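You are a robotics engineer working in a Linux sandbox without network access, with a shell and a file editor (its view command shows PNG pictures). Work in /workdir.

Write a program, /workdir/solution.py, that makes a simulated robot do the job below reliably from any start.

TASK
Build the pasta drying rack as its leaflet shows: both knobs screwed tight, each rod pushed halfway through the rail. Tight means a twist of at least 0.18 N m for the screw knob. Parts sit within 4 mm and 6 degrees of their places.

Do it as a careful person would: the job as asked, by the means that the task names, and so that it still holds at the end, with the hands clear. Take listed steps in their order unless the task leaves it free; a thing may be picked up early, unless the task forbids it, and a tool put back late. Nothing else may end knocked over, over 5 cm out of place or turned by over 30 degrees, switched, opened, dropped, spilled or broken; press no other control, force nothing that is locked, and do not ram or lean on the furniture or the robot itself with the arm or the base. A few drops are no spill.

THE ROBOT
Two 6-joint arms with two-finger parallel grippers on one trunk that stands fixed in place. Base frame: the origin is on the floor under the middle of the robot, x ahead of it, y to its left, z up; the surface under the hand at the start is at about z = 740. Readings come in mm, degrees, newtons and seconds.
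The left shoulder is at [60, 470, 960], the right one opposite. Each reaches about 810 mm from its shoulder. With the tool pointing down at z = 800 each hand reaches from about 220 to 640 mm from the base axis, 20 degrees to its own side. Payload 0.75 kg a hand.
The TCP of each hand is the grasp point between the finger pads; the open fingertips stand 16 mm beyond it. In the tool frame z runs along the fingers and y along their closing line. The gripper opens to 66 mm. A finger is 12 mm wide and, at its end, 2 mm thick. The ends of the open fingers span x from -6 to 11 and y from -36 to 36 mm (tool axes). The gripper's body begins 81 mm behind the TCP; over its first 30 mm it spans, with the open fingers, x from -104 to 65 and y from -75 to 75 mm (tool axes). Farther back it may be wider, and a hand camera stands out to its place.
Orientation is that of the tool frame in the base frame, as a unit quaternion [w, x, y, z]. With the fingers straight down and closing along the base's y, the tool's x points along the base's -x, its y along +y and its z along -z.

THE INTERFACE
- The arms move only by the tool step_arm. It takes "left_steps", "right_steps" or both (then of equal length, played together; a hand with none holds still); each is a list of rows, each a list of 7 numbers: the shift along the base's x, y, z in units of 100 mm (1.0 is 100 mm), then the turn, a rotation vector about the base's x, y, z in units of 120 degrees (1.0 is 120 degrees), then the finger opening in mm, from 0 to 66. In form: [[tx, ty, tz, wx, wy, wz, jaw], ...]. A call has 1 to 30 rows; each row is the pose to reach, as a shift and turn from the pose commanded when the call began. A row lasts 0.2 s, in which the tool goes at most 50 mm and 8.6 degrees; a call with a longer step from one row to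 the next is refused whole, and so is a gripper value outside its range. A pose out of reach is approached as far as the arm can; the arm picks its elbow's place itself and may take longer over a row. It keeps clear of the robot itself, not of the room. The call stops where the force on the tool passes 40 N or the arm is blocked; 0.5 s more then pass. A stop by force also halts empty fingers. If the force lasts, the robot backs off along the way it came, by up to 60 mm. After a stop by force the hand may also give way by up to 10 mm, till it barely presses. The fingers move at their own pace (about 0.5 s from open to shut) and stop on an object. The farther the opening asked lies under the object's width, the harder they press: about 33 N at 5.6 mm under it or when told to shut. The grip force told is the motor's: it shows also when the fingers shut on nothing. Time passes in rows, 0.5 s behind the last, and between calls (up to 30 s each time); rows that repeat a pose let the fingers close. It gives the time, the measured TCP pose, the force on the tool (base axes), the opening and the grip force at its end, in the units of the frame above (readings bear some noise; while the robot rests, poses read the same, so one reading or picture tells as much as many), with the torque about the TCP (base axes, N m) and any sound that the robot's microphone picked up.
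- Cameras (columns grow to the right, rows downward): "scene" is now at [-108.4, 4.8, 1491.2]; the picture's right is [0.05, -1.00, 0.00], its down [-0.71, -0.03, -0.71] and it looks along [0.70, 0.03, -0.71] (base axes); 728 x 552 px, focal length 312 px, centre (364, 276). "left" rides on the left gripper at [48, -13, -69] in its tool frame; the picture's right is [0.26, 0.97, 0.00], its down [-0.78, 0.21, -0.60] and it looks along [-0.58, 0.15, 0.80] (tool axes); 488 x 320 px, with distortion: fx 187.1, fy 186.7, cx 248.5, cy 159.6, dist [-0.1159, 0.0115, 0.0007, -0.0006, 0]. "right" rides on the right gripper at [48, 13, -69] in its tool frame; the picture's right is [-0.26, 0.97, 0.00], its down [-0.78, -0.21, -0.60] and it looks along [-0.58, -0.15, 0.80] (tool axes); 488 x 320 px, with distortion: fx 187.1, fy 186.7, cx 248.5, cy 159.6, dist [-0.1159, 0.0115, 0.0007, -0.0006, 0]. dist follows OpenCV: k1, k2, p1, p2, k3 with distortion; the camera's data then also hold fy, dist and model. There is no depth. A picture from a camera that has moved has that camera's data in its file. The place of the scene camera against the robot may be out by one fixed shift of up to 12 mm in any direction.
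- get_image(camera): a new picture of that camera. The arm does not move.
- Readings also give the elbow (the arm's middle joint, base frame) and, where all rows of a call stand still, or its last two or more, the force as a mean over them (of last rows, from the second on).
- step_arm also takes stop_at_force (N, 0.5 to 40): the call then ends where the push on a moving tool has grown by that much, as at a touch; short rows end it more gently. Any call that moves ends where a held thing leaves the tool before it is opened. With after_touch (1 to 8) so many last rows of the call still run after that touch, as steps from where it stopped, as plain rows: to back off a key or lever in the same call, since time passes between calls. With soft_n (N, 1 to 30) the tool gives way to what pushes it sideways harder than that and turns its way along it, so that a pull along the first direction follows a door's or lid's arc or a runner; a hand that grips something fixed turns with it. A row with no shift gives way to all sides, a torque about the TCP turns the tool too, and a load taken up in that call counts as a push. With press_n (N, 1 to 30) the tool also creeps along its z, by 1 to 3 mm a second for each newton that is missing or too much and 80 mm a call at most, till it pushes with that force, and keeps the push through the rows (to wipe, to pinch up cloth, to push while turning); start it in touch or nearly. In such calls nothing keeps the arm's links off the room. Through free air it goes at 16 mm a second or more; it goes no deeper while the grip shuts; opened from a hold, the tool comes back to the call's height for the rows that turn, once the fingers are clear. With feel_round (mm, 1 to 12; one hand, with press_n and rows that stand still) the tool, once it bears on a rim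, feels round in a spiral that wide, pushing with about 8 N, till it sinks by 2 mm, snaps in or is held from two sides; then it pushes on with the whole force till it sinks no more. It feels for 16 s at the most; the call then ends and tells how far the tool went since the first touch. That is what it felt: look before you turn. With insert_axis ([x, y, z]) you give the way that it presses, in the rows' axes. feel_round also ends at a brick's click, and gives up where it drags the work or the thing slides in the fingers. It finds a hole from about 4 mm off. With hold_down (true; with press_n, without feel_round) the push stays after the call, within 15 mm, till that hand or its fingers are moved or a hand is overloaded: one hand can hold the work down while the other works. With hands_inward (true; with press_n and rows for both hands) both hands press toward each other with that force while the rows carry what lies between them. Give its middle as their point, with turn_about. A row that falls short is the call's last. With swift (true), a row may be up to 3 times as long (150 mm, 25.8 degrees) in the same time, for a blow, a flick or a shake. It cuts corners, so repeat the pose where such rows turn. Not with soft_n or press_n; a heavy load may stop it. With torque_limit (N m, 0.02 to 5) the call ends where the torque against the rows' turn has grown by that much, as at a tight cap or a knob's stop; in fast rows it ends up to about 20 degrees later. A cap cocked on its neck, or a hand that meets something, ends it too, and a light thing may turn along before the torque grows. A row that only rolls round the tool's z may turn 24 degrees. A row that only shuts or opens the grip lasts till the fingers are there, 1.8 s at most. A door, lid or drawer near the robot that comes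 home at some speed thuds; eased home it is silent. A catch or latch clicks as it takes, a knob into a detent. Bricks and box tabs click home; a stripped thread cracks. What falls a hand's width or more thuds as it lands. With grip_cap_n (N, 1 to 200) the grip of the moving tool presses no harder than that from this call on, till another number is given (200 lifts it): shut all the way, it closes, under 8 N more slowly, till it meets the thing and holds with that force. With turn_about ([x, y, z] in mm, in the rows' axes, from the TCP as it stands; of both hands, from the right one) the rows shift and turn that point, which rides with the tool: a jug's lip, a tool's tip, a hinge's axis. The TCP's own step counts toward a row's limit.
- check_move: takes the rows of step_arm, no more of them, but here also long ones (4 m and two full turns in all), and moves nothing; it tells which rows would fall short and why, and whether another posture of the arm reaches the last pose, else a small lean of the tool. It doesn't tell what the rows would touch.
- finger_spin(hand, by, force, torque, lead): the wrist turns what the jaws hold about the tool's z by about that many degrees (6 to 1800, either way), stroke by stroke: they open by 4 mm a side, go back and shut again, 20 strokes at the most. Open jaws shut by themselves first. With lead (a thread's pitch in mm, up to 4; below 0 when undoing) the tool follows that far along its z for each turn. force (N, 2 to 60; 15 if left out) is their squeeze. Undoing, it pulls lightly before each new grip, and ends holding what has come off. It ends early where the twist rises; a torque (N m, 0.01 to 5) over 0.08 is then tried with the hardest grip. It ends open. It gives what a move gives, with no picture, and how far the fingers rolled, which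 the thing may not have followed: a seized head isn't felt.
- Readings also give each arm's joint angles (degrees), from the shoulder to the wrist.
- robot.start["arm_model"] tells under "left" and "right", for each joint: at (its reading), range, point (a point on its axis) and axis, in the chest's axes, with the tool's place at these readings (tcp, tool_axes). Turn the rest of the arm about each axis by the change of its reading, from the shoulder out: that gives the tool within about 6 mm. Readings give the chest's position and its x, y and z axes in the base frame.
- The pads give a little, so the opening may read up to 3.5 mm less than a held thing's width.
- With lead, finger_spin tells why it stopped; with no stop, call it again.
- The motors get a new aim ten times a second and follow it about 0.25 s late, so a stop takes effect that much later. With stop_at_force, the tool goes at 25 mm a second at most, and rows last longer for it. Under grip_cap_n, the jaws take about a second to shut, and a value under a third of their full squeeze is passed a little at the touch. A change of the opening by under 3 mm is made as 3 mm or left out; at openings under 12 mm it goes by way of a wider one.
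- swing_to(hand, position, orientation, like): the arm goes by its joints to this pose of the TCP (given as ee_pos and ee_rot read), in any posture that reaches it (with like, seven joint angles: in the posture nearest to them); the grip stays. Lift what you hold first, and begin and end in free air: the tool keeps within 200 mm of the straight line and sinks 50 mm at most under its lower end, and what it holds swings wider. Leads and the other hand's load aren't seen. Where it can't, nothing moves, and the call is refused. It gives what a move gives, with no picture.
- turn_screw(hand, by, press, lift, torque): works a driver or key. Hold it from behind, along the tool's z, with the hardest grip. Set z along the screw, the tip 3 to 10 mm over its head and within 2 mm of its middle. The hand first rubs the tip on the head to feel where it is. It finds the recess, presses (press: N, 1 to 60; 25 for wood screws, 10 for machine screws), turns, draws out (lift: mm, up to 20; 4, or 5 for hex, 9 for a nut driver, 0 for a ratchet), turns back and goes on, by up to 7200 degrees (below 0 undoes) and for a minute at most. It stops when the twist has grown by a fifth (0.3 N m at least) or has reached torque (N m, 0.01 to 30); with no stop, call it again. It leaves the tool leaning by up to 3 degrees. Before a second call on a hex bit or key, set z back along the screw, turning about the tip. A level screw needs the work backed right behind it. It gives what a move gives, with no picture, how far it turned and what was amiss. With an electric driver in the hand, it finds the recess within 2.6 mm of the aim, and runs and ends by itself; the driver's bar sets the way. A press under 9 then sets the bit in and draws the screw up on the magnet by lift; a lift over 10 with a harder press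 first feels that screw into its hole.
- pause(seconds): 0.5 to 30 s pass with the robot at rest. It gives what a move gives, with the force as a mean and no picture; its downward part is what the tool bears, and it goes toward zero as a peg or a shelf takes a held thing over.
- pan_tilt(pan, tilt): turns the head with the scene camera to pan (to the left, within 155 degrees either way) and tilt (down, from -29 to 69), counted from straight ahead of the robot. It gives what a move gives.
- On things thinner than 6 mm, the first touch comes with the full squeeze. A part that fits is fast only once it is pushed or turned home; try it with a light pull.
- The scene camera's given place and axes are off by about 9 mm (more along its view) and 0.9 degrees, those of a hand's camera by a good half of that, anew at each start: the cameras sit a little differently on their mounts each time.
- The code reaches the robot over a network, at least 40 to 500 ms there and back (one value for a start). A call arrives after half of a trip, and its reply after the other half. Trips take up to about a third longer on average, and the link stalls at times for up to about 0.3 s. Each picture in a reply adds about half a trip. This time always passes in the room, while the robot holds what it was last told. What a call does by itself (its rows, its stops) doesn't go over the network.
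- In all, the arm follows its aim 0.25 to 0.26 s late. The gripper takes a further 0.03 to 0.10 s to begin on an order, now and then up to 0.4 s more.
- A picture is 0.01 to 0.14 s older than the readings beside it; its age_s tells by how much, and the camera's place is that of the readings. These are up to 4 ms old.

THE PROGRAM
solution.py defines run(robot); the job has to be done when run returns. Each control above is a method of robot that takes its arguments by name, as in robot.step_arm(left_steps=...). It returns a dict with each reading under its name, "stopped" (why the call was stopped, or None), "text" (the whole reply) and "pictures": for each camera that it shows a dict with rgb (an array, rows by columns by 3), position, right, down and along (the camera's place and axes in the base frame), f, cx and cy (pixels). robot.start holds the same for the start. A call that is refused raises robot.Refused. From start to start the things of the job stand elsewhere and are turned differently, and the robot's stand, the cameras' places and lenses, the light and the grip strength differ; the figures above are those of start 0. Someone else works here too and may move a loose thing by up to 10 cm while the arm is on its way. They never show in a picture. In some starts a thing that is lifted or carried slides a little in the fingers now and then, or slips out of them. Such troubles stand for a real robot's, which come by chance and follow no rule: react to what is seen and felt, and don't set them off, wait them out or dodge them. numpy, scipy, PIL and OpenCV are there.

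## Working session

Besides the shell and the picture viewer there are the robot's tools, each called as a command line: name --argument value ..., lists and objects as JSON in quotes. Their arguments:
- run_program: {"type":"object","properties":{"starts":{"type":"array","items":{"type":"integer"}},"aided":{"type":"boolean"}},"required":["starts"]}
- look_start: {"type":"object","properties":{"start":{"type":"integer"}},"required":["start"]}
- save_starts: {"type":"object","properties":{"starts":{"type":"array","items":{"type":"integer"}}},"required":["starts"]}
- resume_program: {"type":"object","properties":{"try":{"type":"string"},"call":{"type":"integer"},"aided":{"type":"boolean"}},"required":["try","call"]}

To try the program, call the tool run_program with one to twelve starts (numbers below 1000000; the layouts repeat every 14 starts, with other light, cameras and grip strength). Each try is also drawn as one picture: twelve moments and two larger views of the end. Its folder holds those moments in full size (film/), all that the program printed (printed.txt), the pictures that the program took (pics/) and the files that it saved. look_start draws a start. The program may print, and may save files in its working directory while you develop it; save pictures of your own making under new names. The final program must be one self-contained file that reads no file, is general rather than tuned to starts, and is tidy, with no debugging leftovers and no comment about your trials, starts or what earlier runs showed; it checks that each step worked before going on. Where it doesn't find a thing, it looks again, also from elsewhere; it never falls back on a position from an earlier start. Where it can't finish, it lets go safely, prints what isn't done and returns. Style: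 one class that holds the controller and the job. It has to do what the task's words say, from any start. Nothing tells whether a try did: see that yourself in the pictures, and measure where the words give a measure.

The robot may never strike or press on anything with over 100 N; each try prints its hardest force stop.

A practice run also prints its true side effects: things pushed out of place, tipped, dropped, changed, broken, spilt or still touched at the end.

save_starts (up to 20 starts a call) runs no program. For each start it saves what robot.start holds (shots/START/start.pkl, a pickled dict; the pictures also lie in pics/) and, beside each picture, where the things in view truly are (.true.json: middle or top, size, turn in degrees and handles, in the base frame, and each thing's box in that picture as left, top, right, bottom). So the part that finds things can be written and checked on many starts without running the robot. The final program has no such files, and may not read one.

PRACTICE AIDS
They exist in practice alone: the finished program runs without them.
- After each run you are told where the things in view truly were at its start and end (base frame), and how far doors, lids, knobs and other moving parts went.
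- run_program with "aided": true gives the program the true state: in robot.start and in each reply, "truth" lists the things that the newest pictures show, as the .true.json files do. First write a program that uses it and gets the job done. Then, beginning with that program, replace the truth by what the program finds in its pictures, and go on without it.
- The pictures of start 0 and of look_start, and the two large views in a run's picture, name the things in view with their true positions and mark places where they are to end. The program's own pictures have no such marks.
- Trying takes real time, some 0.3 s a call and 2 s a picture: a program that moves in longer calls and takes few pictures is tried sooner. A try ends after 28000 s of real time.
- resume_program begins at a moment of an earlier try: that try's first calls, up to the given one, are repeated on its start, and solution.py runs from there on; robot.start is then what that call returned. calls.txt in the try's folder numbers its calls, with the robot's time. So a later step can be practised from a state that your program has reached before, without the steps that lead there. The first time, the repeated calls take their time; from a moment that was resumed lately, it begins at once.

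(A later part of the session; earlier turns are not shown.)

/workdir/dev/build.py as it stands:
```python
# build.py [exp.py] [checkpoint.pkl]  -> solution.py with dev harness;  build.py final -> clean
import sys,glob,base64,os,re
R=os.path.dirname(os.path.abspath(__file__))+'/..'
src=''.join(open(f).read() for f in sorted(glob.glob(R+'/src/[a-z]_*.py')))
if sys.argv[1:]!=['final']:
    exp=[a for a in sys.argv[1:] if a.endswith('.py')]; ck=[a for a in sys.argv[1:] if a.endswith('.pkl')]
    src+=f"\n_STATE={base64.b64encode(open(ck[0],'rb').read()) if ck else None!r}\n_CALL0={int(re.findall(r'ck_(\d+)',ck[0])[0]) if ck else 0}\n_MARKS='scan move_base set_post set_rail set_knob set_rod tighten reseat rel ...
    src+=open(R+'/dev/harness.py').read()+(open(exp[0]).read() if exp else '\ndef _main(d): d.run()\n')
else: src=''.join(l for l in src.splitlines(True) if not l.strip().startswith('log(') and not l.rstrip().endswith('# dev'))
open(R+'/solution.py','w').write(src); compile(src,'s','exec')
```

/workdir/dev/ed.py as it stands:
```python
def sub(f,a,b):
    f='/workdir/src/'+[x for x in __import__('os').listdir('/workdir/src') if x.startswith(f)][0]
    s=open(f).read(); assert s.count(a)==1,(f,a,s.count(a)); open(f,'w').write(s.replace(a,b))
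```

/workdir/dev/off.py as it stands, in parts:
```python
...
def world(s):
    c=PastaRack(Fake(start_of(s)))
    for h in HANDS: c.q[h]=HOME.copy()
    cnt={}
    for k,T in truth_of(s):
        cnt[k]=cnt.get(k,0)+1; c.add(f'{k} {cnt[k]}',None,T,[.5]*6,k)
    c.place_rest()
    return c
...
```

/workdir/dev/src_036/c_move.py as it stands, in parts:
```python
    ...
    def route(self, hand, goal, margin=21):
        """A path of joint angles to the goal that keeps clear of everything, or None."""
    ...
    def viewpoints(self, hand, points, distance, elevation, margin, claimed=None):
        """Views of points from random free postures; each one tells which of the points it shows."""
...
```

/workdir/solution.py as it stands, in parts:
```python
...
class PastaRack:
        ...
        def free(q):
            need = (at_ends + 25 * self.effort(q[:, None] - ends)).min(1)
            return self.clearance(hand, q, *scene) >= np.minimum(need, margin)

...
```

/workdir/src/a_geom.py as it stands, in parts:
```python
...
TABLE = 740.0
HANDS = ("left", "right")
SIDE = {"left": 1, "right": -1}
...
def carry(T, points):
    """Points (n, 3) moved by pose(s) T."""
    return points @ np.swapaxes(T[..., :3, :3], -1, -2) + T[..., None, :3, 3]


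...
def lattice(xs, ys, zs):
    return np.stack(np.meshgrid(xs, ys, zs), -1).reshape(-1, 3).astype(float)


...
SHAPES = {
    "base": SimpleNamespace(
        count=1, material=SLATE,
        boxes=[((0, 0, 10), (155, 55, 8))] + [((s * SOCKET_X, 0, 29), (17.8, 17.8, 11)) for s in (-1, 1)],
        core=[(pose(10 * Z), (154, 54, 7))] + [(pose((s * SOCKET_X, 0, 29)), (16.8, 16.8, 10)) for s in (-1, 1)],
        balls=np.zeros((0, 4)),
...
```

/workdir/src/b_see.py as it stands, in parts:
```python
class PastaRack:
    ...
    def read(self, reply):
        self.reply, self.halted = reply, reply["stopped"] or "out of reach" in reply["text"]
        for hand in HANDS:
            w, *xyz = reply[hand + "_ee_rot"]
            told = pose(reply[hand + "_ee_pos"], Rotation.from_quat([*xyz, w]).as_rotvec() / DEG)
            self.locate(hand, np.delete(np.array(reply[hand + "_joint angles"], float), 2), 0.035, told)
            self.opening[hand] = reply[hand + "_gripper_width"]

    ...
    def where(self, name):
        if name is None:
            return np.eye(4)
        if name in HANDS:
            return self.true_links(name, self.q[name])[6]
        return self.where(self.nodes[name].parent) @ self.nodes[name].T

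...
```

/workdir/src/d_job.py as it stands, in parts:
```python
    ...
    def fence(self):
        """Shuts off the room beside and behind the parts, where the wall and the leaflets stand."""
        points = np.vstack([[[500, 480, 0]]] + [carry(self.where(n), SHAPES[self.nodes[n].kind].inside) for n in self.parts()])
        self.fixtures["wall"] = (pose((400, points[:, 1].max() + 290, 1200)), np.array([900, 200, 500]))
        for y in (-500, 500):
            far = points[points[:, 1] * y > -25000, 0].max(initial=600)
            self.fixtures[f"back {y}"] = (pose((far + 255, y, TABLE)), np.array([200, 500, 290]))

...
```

```bash
cd /workdir/dev; grep -n "JOINT_RANGE =" -B2 -A3 ../src/a_geom.py; sed -n 85,110p ../src/a_geom.py; sed -n 325,378p ../src/b_see.py
```

```text
88-SHOULDER = {h: np.array([60.0, 470.0 * SIDE[h], 960.0]) for h in HANDS}
89-UPPER_ARM, FOREARM, WRIST = np.array([59.55, 0, 300]), 300.0, 199.7
90:JOINT_RANGE = np.array([[-170, 170], [-95, 67], [18, 165], [-170, 170], [10, 113], [-170, 170]])
91-HOME = np.array([10.0, -20, 90, 0, 90, 0])
92-JOINT_AXIS = (2, 1, 1, 0, 1, 0)
93-PLATFORM = (pose((-110, 0, TABLE)), np.array([290, 700, 95]))

# ---------------------------------------------------------------- the arm

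SHOULDER = {h: np.array([60.0, 470.0 * SIDE[h], 960.0]) for h in HANDS}
UPPER_ARM, FOREARM, WRIST = np.array([59.55, 0, 300]), 300.0, 199.7
JOINT_RANGE = np.array([[-170, 170], [-95, 67], [18, 165], [-170, 170], [10, 113], [-170, 170]])
HOME = np.array([10.0, -20, 90, 0, 90, 0])
JOINT_AXIS = (2, 1, 1, 0, 1, 0)
PLATFORM = (pose((-110, 0, TABLE)), np.array([290, 700, 95]))
MAST = (pose((-150, 0, 1100)), np.array([80, 150, 500]))
PEDESTAL, ARM_SPAN = 75.0, 790.0

# Standard deviations: joint offsets and their give under gravity, what these leave unexplained,
# the noise of a camera's pose, and the error of an outline.
JOINT_ERRORS = [1.2, 1.2, 1.2, 3, 3, 3, 0.01, 0.6, 0.5, 0.4, 0.4, 0.01]
SAG = np.array([0, 1.6, 0.6, 0.2, 0.2, 0])
FRICTION = np.array([0.17, 0.3, 0.15, 0.15, 0.2, 0.3])
LOAD_FRICTION = np.array([0, 0.9, 0.35, 0.1, 0.1, 0])
STIFFNESS = np.array([2.0, 3.0, 3.0, 0.5, 1.0, 0.5])
WOBBLE = [0.4, 0.4, 0.4, 0.1, 0.1, 0.1]
SHOT = [0.15, 0.15, 0.15, 0.06, 0.06, 0.06]
MODEL_ERROR = [0.15, 0.15, 0.15, 0.06, 0.06, 0.06]


def joint_signs(hand):
    s = -SIDE[hand]
        value[covered(self.boxes(alike, 3) + dark, view.balls)] = 0
        return cv2.GaussianBlur(value, (0, 0), 0.7)

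    def search(self, kind, views, count, lie):
        """Poses of up to so many parts of a kind, lying in this way, that these pictures show and the filter lacks."""
        shape, known = SHAPES[kind], self.parts()
        maps = [self.evidence(view, shape.material, known) for view in views]

        def support(points):
            total = 0
            for view, value in zip(views, maps):
                local = carry(inv(view.T), points.reshape(-1, 3))
                uv = np.clip(project(view.lens, local).round().astype(int), 0, view.lens.size - 1)
                total = total + value[uv[:, 1], uv[:, 0]] * in_picture(view.lens, local, 0)
            return total.reshape(points.shape[:-1])

        spots = lattice(np.arange(190, 820, 3), np.arange(-600, 700, 3), [TABLE])
        if kind == "knob":
            spots = spots[np.min([np.linalg.norm(spots - SHOULDER[hand], axis=1) for hand in HANDS], 0) < ARM_SPAN]
        spots = spots[np.argsort(-support(spots + carry(lie, shape.inside).mean(0)))[:2500]]
        x = np.c_[np.repeat(spots, 12, 0), self.rng.uniform(-180, 180, 12 * len(spots))]
        for spread in (3, 2, 1, 1):
            guesses = pose(x[:, :3], x[:, 3:] * Z) @ lie
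            score = support(carry(guesses, shape.inside)).mean(1)
            cell = np.round(np.c_[x[:, :2] / 12, x[:, 3] % 180 / 20])
            order = np.argsort(-score)
            best = order[np.sort(np.unique(cell[order], axis=0, return_index=True)[1])[:300]]
            x = np.vstack([x[best], np.repeat(x[best], 20, 0)
                           + spread * self.rng.normal(size=(20 * len(best), 4)) * [1, 1, 0, 1.5]])

        def overlap(A, B, within):
            a, b = carry(A, shape.inside), carry(B, shape.inside)
            return (np.linalg.norm(a[:, None] - b, axis=-1).min(1) < within).mean()

        tried, fitted, sure, around = [], [], [], self.surroundings()
        for T in guesses[best[score[best] > 0.3]]:
            if any(overlap(T, other, 8) > 0.4 for other in tried) or any(overlap(T, other, 12) for other in sure):
                continue
            if len(tried) == 6 + 3 * count or len(sure) == count:
                break
            tried.append(T)
            option = self.polish(kind, T, views, around)
            if kind == "knob" and option.share > 0.6:
                option = self.best_lie(kind, T, views, around)
            if option.share > 0.7 and option.wrong < (0.12 if kind == "base" else 0.06):
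                fitted.append(option)
                sure += [option.T] * int(option.share > 0.8 and option.wrong < 0.02)
        found = []
        for option in sorted(fitted, key=lambda option: -option.worth):
            if len(found) < count and not any(overlap(option.T, other, 12) for other in found):
                found.append(option.T)
        return found

    def polish(self, kind, T, views, surroundings):
```

```bash
cd /workdir; cat src/d_job.py src/z_run.py
```

```text
    # ------------------------------------------------------------ getting to know the scene

    def wake_up(self):
        """Lifts both hands and takes them out of the head camera's way."""
        for hand in HANDS:
            self.aim[hand] = tool_pose(hand, self.q[hand])
            rise = np.linspace(0, max(1, 1080 - self.aim[hand][2, 3]), 5)[1:]
            self.send(hand, pose(np.outer(rise, Z)) @ self.aim[hand])
        for hand in HANDS:
            self.swing(hand, HOME)
        self.read(self.robot.pan_tilt(pan=4, tilt=50))

    def swing(self, hand, q):
        """Goes by the joints to a posture; afterwards the commanded pose is known exactly."""
        T = tool_pose(hand, q)
        *xyz, w = Rotation.from_matrix(T[:3, :3]).as_quat().tolist()
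        self.read(self.robot.swing_to(hand=hand, position=T[:3, 3].tolist(), orientation=[w, *xyz],
                                      like=np.insert(q, 2, 0).tolist()))
        self.aim[hand] = tool_pose(hand, self.q[hand]) if self.reply["stopped"] else T

    def missing(self, kind):
        return [n for n in (f"{kind} {k + 1}" for k in range(SHAPES[kind].count)) if n not in self.parts()]

    def enter(self, kind, views, way=0):
        """Searches pictures, the last one the newest, for missing parts of a kind that lie in one of its ways."""
        missing, lies = self.missing(kind), SHAPES[kind].lies[way:]
        for name, T in zip(missing, self.search(kind, views, len(missing), lies[0]) if missing and lies else []):
            if kind == "base" and name in self.nodes:
                T = min(T @ turns(Z, 2), key=lambda option: gap(option, self.nodes[name].T)[1])
            level = 0.5 if kind == "rod" else 0.05
            fit = self.fit(views[-1], kind, T, self.resting(T, 3, level) + self.leeway(views[-1], T), self.surroundings())
            clear = fit.share > 0.6 and fit.matched >= 20
            self.add(name, None, T, self.resting(T, 20 if clear else 5, level), kind)
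            if clear:
                self.fuse(name, "shot", inv(views[-1].T) @ fit.about, fit.information, fit.gradient)
                self.refresh(views[-1])

    def forget(self, names):
        """Gives up what is known of parts, and of what is mounted on them, unless that is the base."""
        for name in names:
            self.forget([n for n in self.mounted() if self.nodes[n].parent == name != "base 1"])
            self.nodes[name].kind = None
            self.tight.discard(name)

    def find(self, views, way):
        """Searches for missing parts of all kinds, till no more turn up."""
        known = self.parts()
        for kind in SHAPES:
            self.align(views)
            self.enter(kind, views, way)
            self.forget([n for n in self.loose("rod") if self.buried(n)])
            self.place_rest()
        if self.parts() != known:
            self.find(views, way)

    def buried(self, name):
        """Whether a rod is thought to lie inside a thicker part, and so is only a side of that."""
        points = carry(self.where(name), SHAPES["rod"].inside)
        return any((np.abs(carry(inv(T), points)) < half).all(1).mean() > 0.3
                   for T, half in self.boxes(self.loose("rail") + self.loose("post"), 4))

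    def orient(self, name, views):
        """Turns a post that lies on the table end for end if the pictures show its stud at the other end."""
        T, boxes = self.where(name), self.surroundings(name)[0]

        def contrast(T):
            values = []
            for view in views:
                across = np.outer(np.arange(-9, 10, 1.5), unit(np.cross(T[:3, 2], T[:3, 3] - view.T[:3, 3])))
                points = carry(T, lattice([0], [0], (160, 168, 176)))[:, None] + across
                local = carry(inv(view.T), points)
                if in_picture(view.lens, local).all() and not hidden(points, view.T[:3, 3], boxes, view.balls).any():
                    values.append(np.median(sample(view.image, project(view.lens, local)).mean(-1).std(1)))
            return np.mean(values or 0.06)

        flipped = T @ pose(POST_HEIGHT * Z, 180 * X)
        if T[2, 2] < 0.5 and contrast(flipped) > contrast(T):
            self.add(name, None, flipped, self.resting(flipped, 2), "post")

    def check_lie(self, name, views):
        """Takes a rail or knob to lie in whichever way these pictures bear out best."""
        kind, now = self.nodes[name].kind, self.where(name)
        T = self.best_lie(kind, now, views, self.surroundings(name)).T
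        if T[:3, 2] @ now[:3, 2] < 0.99:
            self.add(name, None, T, self.resting(T, 2), kind)

    def fence(self):
        """Shuts off the room beside and behind the parts, where the wall and the leaflets stand."""
        points = np.vstack([[[500, 480, 0]]] + [carry(self.where(n), SHAPES[self.nodes[n].kind].inside) for n in self.parts()])
        self.fixtures["wall"] = (pose((400, points[:, 1].max() + 290, 1200)), np.array([900, 200, 500]))
        for y in (-500, 500):
            far = points[points[:, 1] * y > -25000, 0].max(initial=600)
            self.fixtures[f"back {y}"] = (pose((far + 255, y, TABLE)), np.array([200, 500, 290]))

    def place_rest(self):
        """Enters the rest that rods lie on, as wide as it may be on either side of them."""
        rods = np.array([T for n in self.loose("rod") for T in [self.where(n)] if T[2, 3] > TABLE + 12])
        if len(rods):
            yaw = np.angle(((rods[:, 0, 0] + 1j * rods[:, 1, 0])**2).sum(), deg=True) / 2
            T = pose([*rods[:, :2, 3].mean(0), TABLE], yaw * Z)
            across = carry(inv(T), rods[:, :3, 3])[:, 1]
            T, half = T @ pose((across.max() + across.min()) / 2 * Y), max(200 - np.ptp(across) / 2, 110)
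            self.fixtures["rest"] = (T, np.array([76, half, 2]))
            for s in (-1, 1):
                self.fixtures[f"rest, comb {s}"] = (T @ pose(70 * s * X), np.array([7, half, 18]))

    def note_clutter(self, views):
        """Enters boxes round whatever else these pictures show on the table."""
        self.fixtures = {n: box for n, box in self.fixtures.items() if not n.startswith("clutter")}
        xs, ys = np.arange(240, 800, 5), np.arange(-650, 550, 5)
        cells, shown, bare = lattice(xs, ys, [TABLE + 8]), 0, 0
        for view in views:
            local = carry(inv(view.T), cells)
            shows = in_picture(view.lens, local) & ~hidden(cells, view.T[:3, 3], self.boxes(self.parts(), 4), view.balls)
            colours = sample(view.image, project(view.lens, local).reshape(len(ys), -1, 2)).reshape(-1, 3)
            shown, bare = shown + shows, bare + (shows & looks_like(BARE, colours))
        taken = (bare < 0.4 * shown) & (shown > 2) & (self.room([])(cells @ [1, 1j, 0]) > 25)
        blobs = cv2.findContours(taken.reshape(len(ys), -1).astype(np.uint8), cv2.RETR_EXTERNAL, cv2.CHAIN_APPROX_NONE)[0]
        for k, blob in enumerate(blobs):
            if len(blob) > 3:
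                centre, size, yaw = cv2.minAreaRect(blob * 5)
                self.fixtures[f"clutter {k}"] = (pose((xs[0] + centre[0], ys[0] + centre[1], TABLE), yaw * Z),
                                                 np.r_[np.array(size) / 2 + 6, 45])

    def tour(self, hand, points, distance, stops, ceiling=0):
        """Looks at points and at the base from postures that differ much, which also calibrates the arm.

        The arm stays above a ceiling, under which things may stand that aren't known yet.
        """
        base = [carry(self.where(n), SHAPES["base"].inside) + 15 * Z for n in self.parts("base")]
        views, count, weights = [], len(points), np.ones(len(points))

        def worth(view):
            novelty = min(self.effort(view.q - np.array(self.visited[hand][-6:])).min(), 2.5)
            return (np.average(view.shows[:count], weights=weights) + 0.02 * view.shows[count:].sum()
                    + 0.2 * novelty - 0.03 * view.effort)

        self.go_home(OTHER[hand])
        self.fixtures["unknown"] = (pose((600, 0, TABLE)), np.array([400, 1000, ceiling]))
        try:
            for _ in range(stops):
                view = self.visit(hand, self.viewpoints(hand, np.vstack([points] + base), distance, (40, 90), 35), worth)
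                if view:
                    weights[view.shows[:count]] *= 0.3
                    self.visited[hand].append(view.q)
                    views.append(self.look(hand))
                    self.enter("base", views[-1:])
            self.go_home(hand)
        finally:
            del self.fixtures["unknown"]
        return views

    def overview(self):
        """Pictures of the whole table from above whatever may stand on it."""
        views = []
        for hand in HANDS:
            self.look(hand, [])
            table = lattice(np.arange(300, 780, 75), SIDE[hand] * np.arange(-30, 500, 75), [TABLE + 40])
            views += self.tour(hand, table, (360, 500), 3, 250)
        return views + [self.look("scene")]

    def inspect(self, names):
        """Pictures of these parts from near by."""
        views = []
        for hand in HANDS:
            mine = [n for n in names if self.where(n)[1, 3] * SIDE[hand] > 0 or self.nodes[n].parent or n == "base 1"]
            if mine:
                points = np.vstack([carry(self.where(n), SHAPES[self.nodes[n].kind].inside[::3]) + 25 * Z for n in mine])
                views += self.tour(hand, points, (200, 320), min(len(mine) + 1, 3), 190 * bool(self.missing("post")))
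        return views

    def prune(self, views):
        """Forgets the parts that these pictures show not to be where they are thought to be."""
        self.align(views)
        for name in self.parts():
            fits = [view.fits[name] for view in views if name in view.fits]
            share, wrong = self.tally(fits)
            if name in self.mounted():
                gone = self.parts("base") and (name in self.suspects or wrong > 0.05) and not self.probe(name, views)
            else:
                gone = sum(fit.shown for fit in fits) > 60 and (wrong > 0.12 or share < 0.55)
            if gone:
                self.forget([name])
        for view in views:
            view.fits = {n: fit for n, fit in view.fits.items() if n in self.parts()}
        self.suspects.clear()

    def probe(self, name, views):
        """Searches for a mounted part all along the way into its seat; tells whether it may be there."""
        seat, kind, around = self.seats[name], self.nodes[name].kind, self.surroundings(name)
        lefts = np.arange(-seat.depth if kind == "rod" else -6, seat.depth, 6)
        sigma = np.r_[1.5 + 2 * np.abs(seat.way), 1, 1, 1]
        places = seat.T @ pose(np.outer(-lefts, seat.way))
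        fits = [[self.fit(view, kind, T, np.diag(sigma**2), around) for view in views] for T in self.where(seat.host) @ places]
        best = max(range(len(fits)), key=lambda k: sum(fit.score for fit in fits[k]))
        share, wrong = self.tally(fits[best])
        if share > 0.6 and gap(places[best], self.nodes[name].T)[0] > 5:
            self.add(name, seat.host, places[best], sigma, kind)
            self.inspect([name])
        return share > 0.6 or wrong < 0.12

    def scan(self):
        """Looks over the table with all cameras, forgets parts that are gone and finds missing ones."""
        self.forget(self.suspects.intersection(self.loose()))
        for attempt in range(4):
            self.fence()
            for hand in HANDS:
                self.go_home(hand)
            if attempt == (0 if self.unrest > 2 else 2):
                self.uncalibrate()
                self.forget(self.loose())
            view = self.look("scene", self.parts("base"))
            self.forget([n for n, fit in view.fits.items() if not fit.seen or fit.share < 0.6])
            self.enter("base", [view])
            views = self.overview()
            self.prune(views)
            anchored = {view.camera for view in views for n, fit in view.fits.items() if n == "base 1" and fit.seen}
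            if not anchored.issuperset(HANDS):
                continue
            views = [view for view in views if view.base is not None and np.trace(view.doubt[3:, 3:]) < 2.5**2]
            known = self.parts()
            for way in range(3):
                self.find(views, way)
            self.fence()
            self.align(views)
            self.note_clutter(views)
            views += self.inspect([n for n in self.parts() if n not in known])
            self.prune(views)
            for name in set(self.loose("post")) - set(known):
                self.orient(name, views)
            for name in self.loose("rail") + self.loose("knob"):
                self.check_lie(name, views)
            if not any(self.missing(kind) for kind in SHAPES):
                return

    # ------------------------------------------------------------ the job

    def withdraw(self, hand):
        """Gets a hand out of whatever it was at, puts down what it holds, and takes it home."""
        self.regain()
        held = [n for n in self.parts() if self.nodes[n].parent == hand]
        seat = self.seats.get(held[0]) if held else None
        if seat and seat.entered is not None and self.left(held[0]) < max(seat.depth - 25, 8):
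            self.suspects.update(held)
            self.release(held[0])
        elif held and self.grips(hand):
            self.set_jaw(hand, 0)
            if seat and np.linalg.norm(self.offsets(held[0]).mean(0)) < seat.depth + 20:
                self.back_out(held[0])
            self.put_down(held[0])
        elif self.clearance(hand, self.q[hand], self.obstacles(hand)) < 25 or self.jaw[hand] == 0:
            self.forget(held)
            self.let_go(hand, min(self.opening[hand] + 14, OPEN) if self.jaw[hand] == 0 else self.jaw[hand])
        self.jaw[hand] = OPEN
        self.go_home(hand)

    def recover(self):
        for hand in sorted(HANDS, key=lambda h: self.jaw[h] == 0):
            self.withdraw(hand)
        self.scan()

    def gauge(self, name, views):
        """Takes the median of what these pictures tell of how far a rod is through; one alone may mistake its end."""
        T, doubt = self.where(name), np.diag(np.square([4, 1, 1, 0.1, 0.5, 0.5]))
        fits = [fit for view in views for fit in [self.fit(view, "rod", T, doubt, self.surroundings(name))] if fit.shown]
        shifts = np.array([(inv(T) @ fit.T)[0, 3] for fit in fits])
        weights = [1 / (1 + inv(fit.information + inv(doubt))[0, 0]) - 1 / (1 + doubt[0, 0]) for fit in fits]
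        self.nodes[name].T = self.nodes[name].T @ pose(min([0, *shifts], key=lambda s: np.abs(s - shifts) @ weights) * X)

    def verify(self):
        """Looks the finished rack over from both sides."""
        for name in self.mounted("rod"):
            slot = self.nodes[name].slot
            self.P[slot.start, slot.start] += 9
        views = self.inspect(self.parts())
        self.align(views)
        for name in self.mounted("rod"):
            self.gauge(name, views)
        self.suspects = {n for n in self.mounted() if not any(view.fits[n].seen for view in views) or self.scatter(n)[1] > 1.5}
        log("   verify", {n: np.r_[self.offset(n), self.scatter(n)].round(1).tolist() for n in self.mounted()}, self.suspects)
        self.prune(views)

    def next_step(self):
        """What there is to do next, by the leaflet's order; None when the rack is built."""
        if "base 1" in self.parts() and np.any(np.array(gap(self.bench, self.where("base 1"))) > [25, 8]):
            return self.move_base
        for name in self.mounted():
            if name.startswith("knob") and name not in self.tight:
                return lambda: self.tighten(name)
            if self.misplaced(name):
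                return lambda: self.reseat(name)
        for kind, step in (("post", self.set_post), ("rail", self.set_rail), ("knob", self.set_knob), ("rod", self.set_rod)):
            if len(self.mounted(kind)) < SHAPES[kind].count:
                return step if self.loose(kind) and "base 1" in self.parts() else self.scan
        return None

    def unfinished(self):
        missing = [f"{shape.count - len(self.mounted(kind))} {kind}(s) not mounted" for kind, shape in SHAPES.items()
                   if kind != "base" and len(self.mounted(kind)) < shape.count]
        return (missing + [f"{n} not tight" for n in self.mounted("knob") if n not in self.tight]
                + [f"{n} out of place" for n in self.mounted() if self.misplaced(n)])

    def run(self):
        self.wake_up()
        self.work(self.scan)

    def work(self, step):
        setbacks = 0
        while setbacks < 16 and self.reply["time"] < PATIENCE:
            try:
                mounted = len(self.mounted())
                step()
                self.unrest *= len(self.mounted()) <= mounted
                checked, step = step == self.verify, self.next_step()
                if step is None and checked:
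                    break
                step = step or self.verify
            except Exception as trouble:
                log("SETBACK", trouble, "" if isinstance(trouble, (Setback, self.robot.Refused)) else _tb.format_exc())
                print("Setback:", trouble)
                step, setbacks, self.unrest = self.recover, setbacks + 1, self.unrest + 0.7
        for hand in HANDS:
            try:
                self.withdraw(hand)
            except Exception as trouble:
                print("Setback:", trouble)
        print("Not done: " + ", ".join(self.unfinished()) if self.unfinished() else "The rack is built.")


def run(robot):
    PastaRack(robot).run()
```

```bash
cd /workdir; cat src/g_build.py
```

```text
    # ------------------------------------------------------------ putting parts together

    def offsets(self, name):
        """How far a part's tips are from their places, in its seat's frame."""
        seat = self.seats[name]
        return carry(inv(self.where(seat.host) @ seat.T) @ self.where(name), seat.tips) - seat.tips

    def left(self, name):
        """How far a part still has to go along its way, by the tip that lags most."""
        return -(self.offsets(name) @ self.seats[name].way).min()

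    def misplaced(self, name):
        """Whether a part is short of home; a rod can also have gone too far."""
        return abs(self.left(name)) > 2.5 if name.startswith("rod") else self.left(name) > 3.5

    def scatter(self, name, covariance=None):
        """How uncertain a part's tips are against its seat: across its way, and along it."""
        seat = self.seats[name]
        if covariance is None:
            covariance = self.doubt(name, seat.host)
        tips = np.array([(A @ covariance @ A.T)[:3, :3] for tip in seat.tips for A in [adjoint(pose(-tip))]])
        along = tips @ seat.way @ seat.way
        return np.sqrt([(np.trace(tips, axis1=1, axis2=2) - along).max(), along.max()])

    def observe(self, name):
        """Posts the free hand where its camera tells most about how a held part meets its seat."""
        seat, hand, T = self.seats[name], self.nodes[name].parent, self.where(name)
        poses = [self.aim_at(name, left) for left in np.linspace(0, seat.depth + 30, 3)]
        claimed = np.vstack([self.q[hand], self.reach(hand, np.array(poses + [poses[0] @ pose(-50 * Z)]))])
        known = inv(self.doubt(name, seat.host))
        shown = {n: (self.nodes[n].kind, self.where(n), self.surroundings(n)) for n in [name] + seat.guides}

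        def information(view, n):
            weight, J = self.contour(view, *shown[n])[3:]
            pull = J.T @ weight / 0.4**2
            A = (J.T * weight) @ J / 0.4**2 - np.outer(pull, pull) / (weight.sum() / 0.4**2 + 16)
            to_part = adjoint(inv(shown[n][1]) @ T)
            return to_part.T @ self.temper(view, A, len(J)) @ A @ to_part * (len(J) > 20) + 1e-4 * np.eye(6)

        def worth(view):
            noise = inv(information(view, name)) + inv(sum(information(view, n) for n in seat.guides))
            across, along = self.scatter(name, inv(known + inv(noise)))
            return -np.hypot(across, along) - 0.015 * view.effort

        mouth = carry(self.where(seat.host) @ seat.T @ pose(-seat.depth * seat.way), seat.tips)
        points = np.vstack([mouth, carry(T, seat.tips)])
        self.visit(OTHER[hand], self.viewpoints(OTHER[hand], points, (120, 260), (10, 70), 25, claimed[~np.isnan(claimed[:, 0])]), worth)

    def aim_at(self, name, left):
        """The tool pose that brings the held part so far short of its seat.

        Once the part has entered, the seat guides it, and only a slip along its way counts.
        """
        seat, grip = self.seats[name], self.nodes[name].T
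        if seat.entered is not None:
            grip = seat.entered @ pose((inv(seat.entered) @ grip)[:3, 3] @ seat.way * seat.way)
        return self.where(seat.host) @ seat.T @ pose(seat.lead - left * seat.way) @ inv(grip)

    def measure(self, name, limits=np.inf):
        """How far a held part is seen to be short of its seat, looking from new sides till it is so certain."""
        hand, guides = self.nodes[name].parent, self.seats[name].guides
        seen = self.check_grip(name, [hand, OTHER[hand]])
        for _ in range(2):
            if name not in seen or seen.isdisjoint(guides) or (self.scatter(name) > limits).any():
                self.observe(name)
                seen |= self.check_grip(name, [OTHER[hand]])
        if name not in seen or seen.isdisjoint(guides):
            self.suspects |= {name} - seen
            raise Setback(f"the {name} can't be seen along with its seat")
        log("   offset", self.offset(name), "sd", self.scatter(name).round(2).tolist())
        return self.left(name)

    def advance(self, name, left, pace, push=None, limits=np.inf):
        """Moves the held part to so far short of its seat; returns how far short it is seen to be."""
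        hand, goal = self.nodes[name].parent, self.aim_at(name, left)
        if np.isnan(self.reach(hand, goal)[0]):
            raise Setback(f"the {name} can't be brought to its place in this grip")
        self.glide(hand, goal, pace, push)
        return self.measure(name, limits)

    def back_out(self, name):
        """Draws a held part straight back till it is clear of its seat; one that is tilted would jam and is first set level."""
        seat, hand = self.seats[name], self.nodes[name].parent
        way, seat.entered = self.where(seat.host)[:3, :3] @ seat.T[:3, :3] @ seat.way, None
        if np.ptp(self.offsets(name) @ seat.way) > 4:
            self.glide(hand, self.aim_at(name, self.left(name) + 2), 3, 0 * Z)
        self.glide(hand, pose((self.left(name) - seat.depth - 25) * way) @ self.where(hand), 6, 0 * Z)

    def insert(self, plan, **seat):
        """Fetches a part and slides it into a seat.

        The seat is a pose T on a host. The part gets there along a way (in its own frame), by a
        depth, with its tips ahead; the guides are the parts that show where it has to go in.
        After a miss, the aim is given a lead to the other side.
        """
        name, hand, depth = plan.name, plan.hand, seat["depth"]
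        seat = self.seats[name] = SimpleNamespace(hold=plan.hold, entered=None, lead=np.zeros(3), **seat)
        self.fetch(plan)
        self.travel(hand, self.reach(hand, self.aim_at(name, depth + 30)))
        self.check_grip(name, [hand])
        for attempt in range(9):
            if attempt % 2 == 0:
                self.observe(name)
            self.advance(name, depth + 16, 10, limits=(0.8, 1.5))
            self.advance(name, depth + 5, 6)
            grip = self.nodes[name].T
            if self.advance(name, depth - 7, 3, 0 * Z) < depth - 2.7:
                seat.entered = grip
                if self.slide(name) if name.startswith("rod") else self.push_home(name):
                    return self.release(name)
            miss = self.offsets(name).mean(0)
            seat.lead = np.clip(seat.lead - 0.4 * (miss - miss @ seat.way * seat.way), -1.5, 1.5)
            self.back_out(name)
        raise Setback(f"the {name} does not go in")

    def push_home(self, name):
        """Pushes the held part the rest of its way; tells whether it got there."""
        return any(self.advance(name, -beyond, 5, 0 * Z) < 2 for beyond in (4, 8, 12))

    def slide(self, name):
        """Slides a rod along in a light grip, which slips before the rod can jam and tip the rack.

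        Tells whether the rod is far enough in to stay.
        """
        node, seat = self.nodes[name], self.seats[name]
        self.set_jaw(node.parent, 0, LIGHT_GRIP)
        for _ in range(10):
            left = self.left(name)
            if abs(left) < 1.2 or np.linalg.norm((inv(seat.entered) @ node.T)[:3, 3]) > 14:
                break
            step = np.clip(left + 0.5 * np.sign(left), -35, 35)
            self.P[node.slot, node.slot] += np.diag(np.square([0.5 + 0.06 * abs(step), 0, 0, 0, 0, 0]))
            self.advance(name, left - step, 6, 0 * Z, (np.inf, 1 if abs(left) < 35 else 3))
        if self.left(name) < seat.depth - 25:
            return True
        self.set_jaw(node.parent, 0)
        return False

    def release(self, name):
        """Lets go of a part that is in its seat, and sees how it stays there."""
        seat, node = self.seats[name], self.nodes[name]
        hand, seat.entered = node.parent, None
        self.glide(hand, self.where(hand), 5, 0 * Z)
        self.add(name, seat.host, self.relative(name, seat.host)[0], np.r_[1 + np.abs(seat.way), 1, 1, 1], node.kind)
        if node.kind == "post":
            # Its foot stands on the socket's floor, which no picture shows.
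            self.fuse(name, seat.host, seat.T, np.diag([2, 2, 100, 0, 0, 0]), np.zeros(6))
        self.let_go(hand, seat.hold.opening)
        if not any([self.look(camera, self.landmarks(name)).fits[name].seen for camera in (hand, OTHER[hand])]):
            self.suspects.add(name)
            raise Setback(f"the {name} did not stay in its place")
        log("   final", self.offset(name), self.scatter(name))

    def reseat(self, name):
        """Takes a part that sits short of its seat, or beyond it, and slides it there."""
        seat = self.seats[name]
        plan = self.choose(name, HANDS, seat.hold, (self.where(seat.host) @ seat.T)[None], 0 * Z)
        if plan is None:
            raise Setback(f"the {name} is out of place and out of reach")
        self.grasp(plan)
        seat.entered = inv(self.where(plan.hand)) @ self.where(seat.host) @ seat.T @ pose(-self.left(name) * seat.way)
        self.observe(name)
        if not (self.slide(name) if name.startswith("rod") else self.push_home(name)):
            self.back_out(name)
            raise Setback(f"the {name} does not go home")
        self.release(name)

    def set_post(self):
        taken = [np.sign(self.seats[n].T[0, 3]) for n in self.mounted("post")]
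        seats = np.concatenate([pose((s * SOCKET_X, 0, SOCKET_FLOOR)) @ turns(Z, 4) for s in (-1, 1) if s not in taken])
        places, depth = self.where("base 1") @ seats, COLLAR_TOP - SOCKET_FLOOR
        plan = cheapest(self.choose(n, HANDS, SHAPES["post"].holds[0], places, (depth + 30) * Z, -places[:, 1, 3] / 100)
                        for n in self.loose("post"))
        if plan is None:
            return self.bring_near("post", ["right"])
        self.insert(plan, host="base 1", T=seats[plan.place], way=-Z, depth=depth,
                    tips=lattice((-13, 13), (-13, 13), [0]), guides=["base 1"])

    def set_rail(self):
        a, b = sorted((carry(self.nodes[n].T, STUD_TOP * Z[None])[0] for n in self.parts("post")), key=lambda p: p[0])
        middle = [*(a + b)[:2] / 2, SOCKET_FLOOR + POST_HEIGHT + RAIL_HEIGHT / 2]
        seats = pose(middle, np.arctan2(b[1] - a[1], b[0] - a[0]) / DEG * Z) @ turns(Z, 2)
        depth = STUD_TOP - POST_HEIGHT
        plan = self.choose("rail 1", HANDS, SHAPES["rail"].holds[0], self.where("base 1") @ seats, (depth + 30) * Z)
        if plan is None:
            return self.bring_near("rail", ["right"])
        self.insert(plan, host="base 1", T=seats[plan.place], way=-Z, depth=depth,
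                    tips=lattice((-SOCKET_X, SOCKET_X), [0], [-RAIL_HEIGHT / 2]), guides=self.parts("post"))

    def set_knob(self):
        """Puts a knob on a free stud, as far as it goes without turning; the left knob is meant for the left stud."""
        taken = [self.nodes[n].parent for n in self.mounted("knob")]
        seats = [(n, pose((KNOB_SEAT + THREAD) * Z) @ T) for n in self.parts("post") if n not in taken for T in turns(Z, 12)]
        places, depth = np.array([self.where(n) @ T for n, T in seats]), STUD_TOP - KNOB_SEAT - THREAD
        ys = {n: self.where(n)[1, 3] for n in self.loose("knob")}
        plan = cheapest(self.choose(n, HANDS, SHAPES["knob"].holds[0], places, (depth + 30) * Z,
                                    -np.clip((y - np.mean(list(ys.values()))) * places[:, 1, 3] / 1e4, -1, 1)) for n, y in ys.items())
        if plan is None:
            self.bring_near("knob", HANDS)
            return self.scan()
        host, T = seats[plan.place]
        self.insert(plan, host=host, T=T, way=-Z, depth=depth, tips=np.zeros((1, 3)), guides=[host, "rail 1"])

    def tighten(self, name):
        """Screws a knob down in long strokes of the wrist, then twists it till the fingers slip."""
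        hold, host = SHAPES["knob"].holds[0], self.nodes[name].parent
        upright = hold.grips[hold.grips[:, 2, 2] < -0.999]
        height = np.clip(self.nodes[name].T[2, 3] - KNOB_SEAT, 0, THREAD)

        def goal(grip, above=0):
            return self.where(host) @ pose((KNOB_SEAT + height + above) * Z) @ grip

        hand = min(HANDS, key=lambda h: self.strain(h, goal(upright), 44, [name]).min())
        wound = np.abs(self.reach(hand, goal(upright, 40))[:, 5] - SIDE[hand] * STROKE / 2)
        grip = upright[np.nan_to_num(wound, nan=999).argmin()]
        self.go_home(OTHER[hand])
        self.jaw[hand] = hold.opening
        self.travel(hand, self.reach(hand, goal(grip, 40)))
        self.sight(hand, name, 0.5)
        self.glide(hand, goal(grip, 20))
        self.glide(hand, goal(grip), 6)
        snug = False
        for _ in range(14):
            self.settle(hand, goal(grip), (1.2, 1.2, 2))
            if not self.pinch(hand, hold):
                break
            if snug:
                torque = np.mean([self.roll(hand, 8, 4)[0] for _ in range(4)][1:])
                log("   torque", torque, self.opening[hand], twist(inv(goal(grip)) @ self.where(hand)))
                if torque > TIGHT:
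                    self.tight.add(name)
                    break
            else:
                torque, stopped = self.roll(hand, STROKE, torque_limit=0.2)
                snug = torque > 0.15 or stopped
                height = 0 if snug else max(height - STROKE / 360, 0)
                log("   stroke", self.reply["time"], self.reply[hand + "_wrist_torque"], self.opening[hand], twist(inv(goal(grip)) @ self.where(hand)))
            self.set_jaw(hand, 44)
            self.roll(hand, twist(inv(self.where(hand)) @ goal(grip) @ about(Z, STROKE / 2))[5] - STROKE / 2)
        self.add(name, host, pose((KNOB_SEAT + height) * Z), [0.3, 0.3, 2, 0.3, 0.3, 0.1], "knob")
        self.let_go(hand, hold.opening)
        self.sight(hand, name, 0.5)
        log("   final", twist(self.nodes[name].T))
        if name not in self.tight:
            raise Setback(f"the {name} does not get tight")

    def set_rod(self):
        """Pushes a rod halfway through the rail, filling the holes from right to left."""
        rail, depth, rolls = self.where("rail 1"), ROD_HALF + 13, np.arange(-15, 16, 5)
        front = about(Z, -90 * np.sign(rail[1, 0]))
        taken = [round((inv(front) @ self.seats[n].T)[1, 3] / HOLE_PITCH) for n in self.mounted("rod")]
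        hole = min(k for k in range(-3, 4) if k not in taken)
        seats, plans = front @ pose(hole * HOLE_PITCH * Y) @ about(X, rolls), []
        for name in self.loose("rod"):
            for hold, flip in zip(SHAPES["rod"].holds, turns(Z, 2)):
                plans.append(self.choose(name, ["left"], hold, rail @ seats @ flip, -(depth + 30) * (rail @ front)[:3, 0],
                                         0.3 * (rolls / 15)**2 + self.where(name)[1, 3] / 60))
                if plans[-1]:
                    plans[-1].flip = flip
        plan = cheapest(plans)
        if plan is None:
            return self.bring_near("rod", ["left"], lambda places: 4 * places[:, 1, 0]**2)
        self.insert(plan, host="rail 1", T=seats[plan.place] @ plan.flip, way=plan.flip[:3, 0], depth=depth,
                    tips=carry(plan.flip, ROD_HALF * X[None]), guides=["rail 1"])
```

```bash
cd /workdir/dev; python3 - <<'E'
from ed import sub
sub('a_', "HOME = np.array([10.0, -20, 90, 0, 90, 0])\n", "HOME = np.array([10.0, -20, 90, 0, 90, 0])\nLEAST_BEND = 30.0  # A straighter elbow makes its friction read as a large force on the tool.\n")
sub('c_', "        stops = np.vstack([ends, stops[free(stops)]])\n", "        stops[:, 2] = np.maximum(stops[:, 2], LEAST_BEND)\n        stops = np.vstack([ends, stops[free(stops)]])\n")
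sub('c_', "        q = q[~np.isnan(q[:, 0])][:1000]\n", "        q = q[q[:, 2] > LEAST_BEND][:1000]\n")
E
cd ..; cp -r src dev/src_039; python3 dev/build.py final; cp solution.py dev/final_039.py; grep -n "log(\|_tb\|open(\|pickle\|truth" solution.py; python3 -m pyflakes solution.py 2>&1 | head; wc solution.py; sed -n 1,30p solution.py; cat dev/off.py | head -60
```

```text
python3.13: No module named pyflakes
  1959  12712 104400 solution.py
"""Builds the pasta drying rack: posts, rail, knobs, then rods.

Lengths are in mm and angles in degrees. A pose is a 4x4 matrix, a twist a shift and a
rotation vector. One Kalman filter holds the arms' and cameras' errors and the pose of every
part; it is fed by fitting the parts' outlines to the edges in the pictures.
"""
from types import SimpleNamespace

import cv2
import numpy as np
from scipy.sparse.csgraph import dijkstra
from scipy.spatial.transform import Rotation

DEG = np.pi / 180
X, Y, Z = AXES = np.eye(3)
TABLE = 740.0
HANDS = ("left", "right")
SIDE = {"left": 1, "right": -1}
OTHER = {"left": "right", "right": "left"}
OPEN, PAD, BACK = 66.0, 9 * Z, 55.0


class Setback(Exception):
    """A step did not work out and has to be tried afresh."""


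def cheapest(plans):
    return min(filter(None, plans), key=lambda plan: plan.cost, default=None)


# offline helpers
import pickle, json, glob, time, os
D=os.path.dirname(os.path.abspath(__file__))
exec(''.join(open(f).read() for f in sorted(glob.glob(D+'/../src/[a-z]_*.py'))))
np.set_printoptions(suppress=True,linewidth=220,precision=2)
class Fake:
    def __init__(s,start): s.start=start
    def get_image(s,camera): return {'pictures':{camera:s.pic}}
def start_of(s): return pickle.load(open(f'{D}/../shots/{s}/start.pkl','rb'))
KIND={'slate base':'base','square post':'post','drilled rail':'rail','screw knob':'knob','drying rod':'rod'}
def truth_parts(things):
    out=[]
    for t in things:
        k=KIND.get(t['name'])
        if not k: continue
        c=t['centre']; z={'rail':752,'rod':758}.get(k,740)
        out.append((k,pose([c[0],c[1],z],[0,0,t['yaw']+(90 if k=='rod' else 0)])))
    return out
def truth_of(s): return truth_parts(json.load(open(f'{D}/../shots/{s%14}/pics/000_scene.true.json'))['things'])
def overlay(view,res,z=2,balls=False):
    im=np.clip(view.image*200,0,255).astype(np.uint8); im=cv2.resize(im,None,fx=z,fy=z,interpolation=cv2.INTER_CUBIC)
    for f in res.values():
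        if not f.shown: continue
        for uv,g,b in zip(f.uv,f.good,getattr(f,'bad',~f.good)): cv2.circle(im,tuple(int(v) for v in (uv+.5)*z),1,((0,255,0) if getattr(f,'seen',1) else (0,200,255)) if g else (255,0,0) if b else (255,255,0),-1)
    if balls:
        P=carry(inv(view.T),view.balls[:,:3])
        for p,r in zip(P,view.balls[:,3]):
            if p[2]<=r*.5: continue
            u=unit(p); a=unit(np.cross(u,[0,1,0.01])); b=np.cross(u,a); d=np.linalg.norm(p)
            if d<=r: continue
            t=np.linspace(0,2*np.pi,40)[:,None]; c=u*np.sqrt(d*d-r*r)+r*(np.cos(t)*a+np.sin(t)*b)
            ok=c[:,2]>.3*np.linalg.norm(c,axis=1)
            if ok.sum()>2: cv2.polylines(im,[((project(view.lens,c[ok])+.5)*z).astype(np.int32)],False,(0,150,255),1)
    return im
def grid(ims,cols,path):
    from PIL import Image
    h=max(i.shape[0] for i in ims);w=max(i.shape[1] for i in ims)
    W=np.zeros((h*((len(ims)+cols-1)//cols),w*cols,3),np.uint8)
    for k,i in enumerate(ims): W[k//cols*h:k//cols*h+i.shape[0],k%cols*w:k%cols*w+i.shape[1]]=i
    Image.fromarray(W).save(path)
def world(s):
    c=PastaRack(Fake(start_of(s)))
    for h in HANDS: c.q[h]=HOME.copy()
    cnt={}
    for k,T in truth_of(s):
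        cnt[k]=cnt.get(k,0)+1; c.add(f'{k} {cnt[k]}',None,T,[.5]*6,k)
    c.place_rest()
    return c
def load_state(path):
    c=PastaRack.__new__(PastaRack); c.__dict__.update(pickle.load(open(path,'rb'))); return c
def rd(run,s): return f'{D}/../runs/{run:03d}_start{s}'
def load_photo(run,s,n):
    """controller state just before the photo, and the view"""
    p=pickle.load(open(f'{rd(run,s)}/ph_{n:03d}.pkl','rb')); c=PastaRack.__new__(PastaRack); c.__dict__.update(pickle.loads(p['state']))
    c.robot=Fake(None); pic=dict(p['pic']); pic['rgb']=cv2.imdecode(pic['rgb'],1); c.robot.pic=pic
    if p['camera'] in HANDS:
        if not hasattr(c.lens[p['camera']],'mount'): c.lens[p['camera']].mount=inv(tool_pose(p['camera'],c.q[p['camera']]))@camera_pose(pic)
    v=c.photo(p['camera']); v.camera=p['camera']; v.truth=p['truth']; v.rgb=pic['rgb']; return c,v
def photos(run,s): return sorted(int(f.split('ph_')[1][:-4]) for f in glob.glob(rd(run,s)+'/ph_*.pkl'))
def scatter(series,title,w=320,h=300):
```

```bash
cd /workdir/dev; cat > t_bend.py <<'E'
exec(open('off.py').read().replace("os.path.dirname(os.path.abspath(__file__))","'/workdir/dev'"))
def log(*a): pass
import warnings; warnings.simplefilter('error')
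for s in (0,3,7,11):
    c=world(s); c.fence()
    for hand in HANDS:
        table = lattice(np.arange(300, 780, 75), SIDE[hand] * np.arange(-30, 500, 75), [TABLE + 40])
        t=time.time(); v=c.viewpoints(hand,table,(360,500),(40,90),35)
        base=carry(c.where('base 1'),SHAPES['base'].inside)+25*Z
        w=c.viewpoints(hand,base,(200,320),(40,90),35)
        ok=[c.route(hand,x.q) for x in v[:8]+w[:8]]
        print(s,hand,len(v),len(w),sum(p is not None for p in ok),len(ok),min(p[:,2].min() for p in ok if p is not None).round(1),round(time.time()-t,1))
E
python3 t_bend.py
```

```text
0 left 150 150 16 16 35.2 0.9
0 right 150 150 16 16 34.3 0.9
3 left 150 150 16 16 35.8 0.9
3 right 150 150 16 16 46.9 0.8
7 left 150 150 16 16 35.4 0.9
7 right 150 150 16 16 49.1 0.9
11 left 150 150 16 16 35.1 0.8
11 right 150 150 16 16 33.8 0.9Exception ignored in: <_io.FileIO name='/workdir/dev/../shots/0/start.pkl' mode='rb' closefd=True>
Traceback (most recent call last):
  File "<string>", line 9, in start_of
ResourceWarning: unclosed file <_io.BufferedReader name='/workdir/dev/../shots/0/start.pkl'>
Exception ignored in: <_io.FileIO name='/workdir/dev/../shots/0/pics/000_scene.true.json' mode='rb' closefd=True>
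Traceback (most recent call last):
  File "<string>", line 19, in truth_of
ResourceWarning: unclosed file <_io.TextIOWrapper name='/workdir/dev/../shots/0/pics/000_scene.true.json' mode='r' encoding='UTF-8'>
Exception ignored in: <_io.FileIO name='/workdir/dev/../shots/3/start.pkl' mode='rb' closefd=True>
Traceback (most recent call last):
  File "<string>", line 9, in start_of
ResourceWarning: unclosed file <_io.BufferedReader name='/workdir/dev/../shots/3/start.pkl'>
Exception ignored in: <_io.FileIO name='/workdir/dev/../shots/3/pics/000_scene.true.json' mode='rb' closefd=True>
Traceback (most recent call last):
  File "<string>", line 19, in truth_of
ResourceWarning: unclosed file <_io.TextIOWrapper name='/workdir/dev/../shots/3/pics/000_scene.true.json' mode='r' encoding='UTF-8'>
Exception ignored in: <_io.FileIO name='/workdir/dev/../shots/7/start.pkl' mode='rb' closefd=True>
Traceback (most recent call last):
  File "<string>", line 9, in start_of
ResourceWarning: unclosed file <_io.BufferedReader name='/workdir/dev/../shots/7/start.pkl'>
Exception ignored in: <_io.FileIO name='/workdir/dev/../shots/7/pics/000_scene.true.json' mode='rb' closefd=True>
Traceback (most recent call last):
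  File "<string>", line 19, in truth_of
ResourceWarning: unclosed file <_io.TextIOWrapper name='/workdir/dev/../shots/7/pics/000_scene.true.json' mode='r' encoding='UTF-8'>
Exception ignored in: <_io.FileIO name='/workdir/dev/../shots/11/start.pkl' mode='rb' closefd=True>
Traceback (most recent call last):
  File "<string>", line 9, in start_of
ResourceWarning: unclosed file <_io.BufferedReader name='/workdir/dev/../shots/11/start.pkl'>
Exception ignored in: <_io.FileIO name='/workdir/dev/../shots/11/pics/000_scene.true.json' mode='rb' closefd=True>
Traceback (most recent call last):
  File "<string>", line 19, in truth_of
ResourceWarning: unclosed file <_io.TextIOWrapper name='/workdir/dev/../shots/11/pics/000_scene.true.json' mode='r' encoding='UTF-8'>
```

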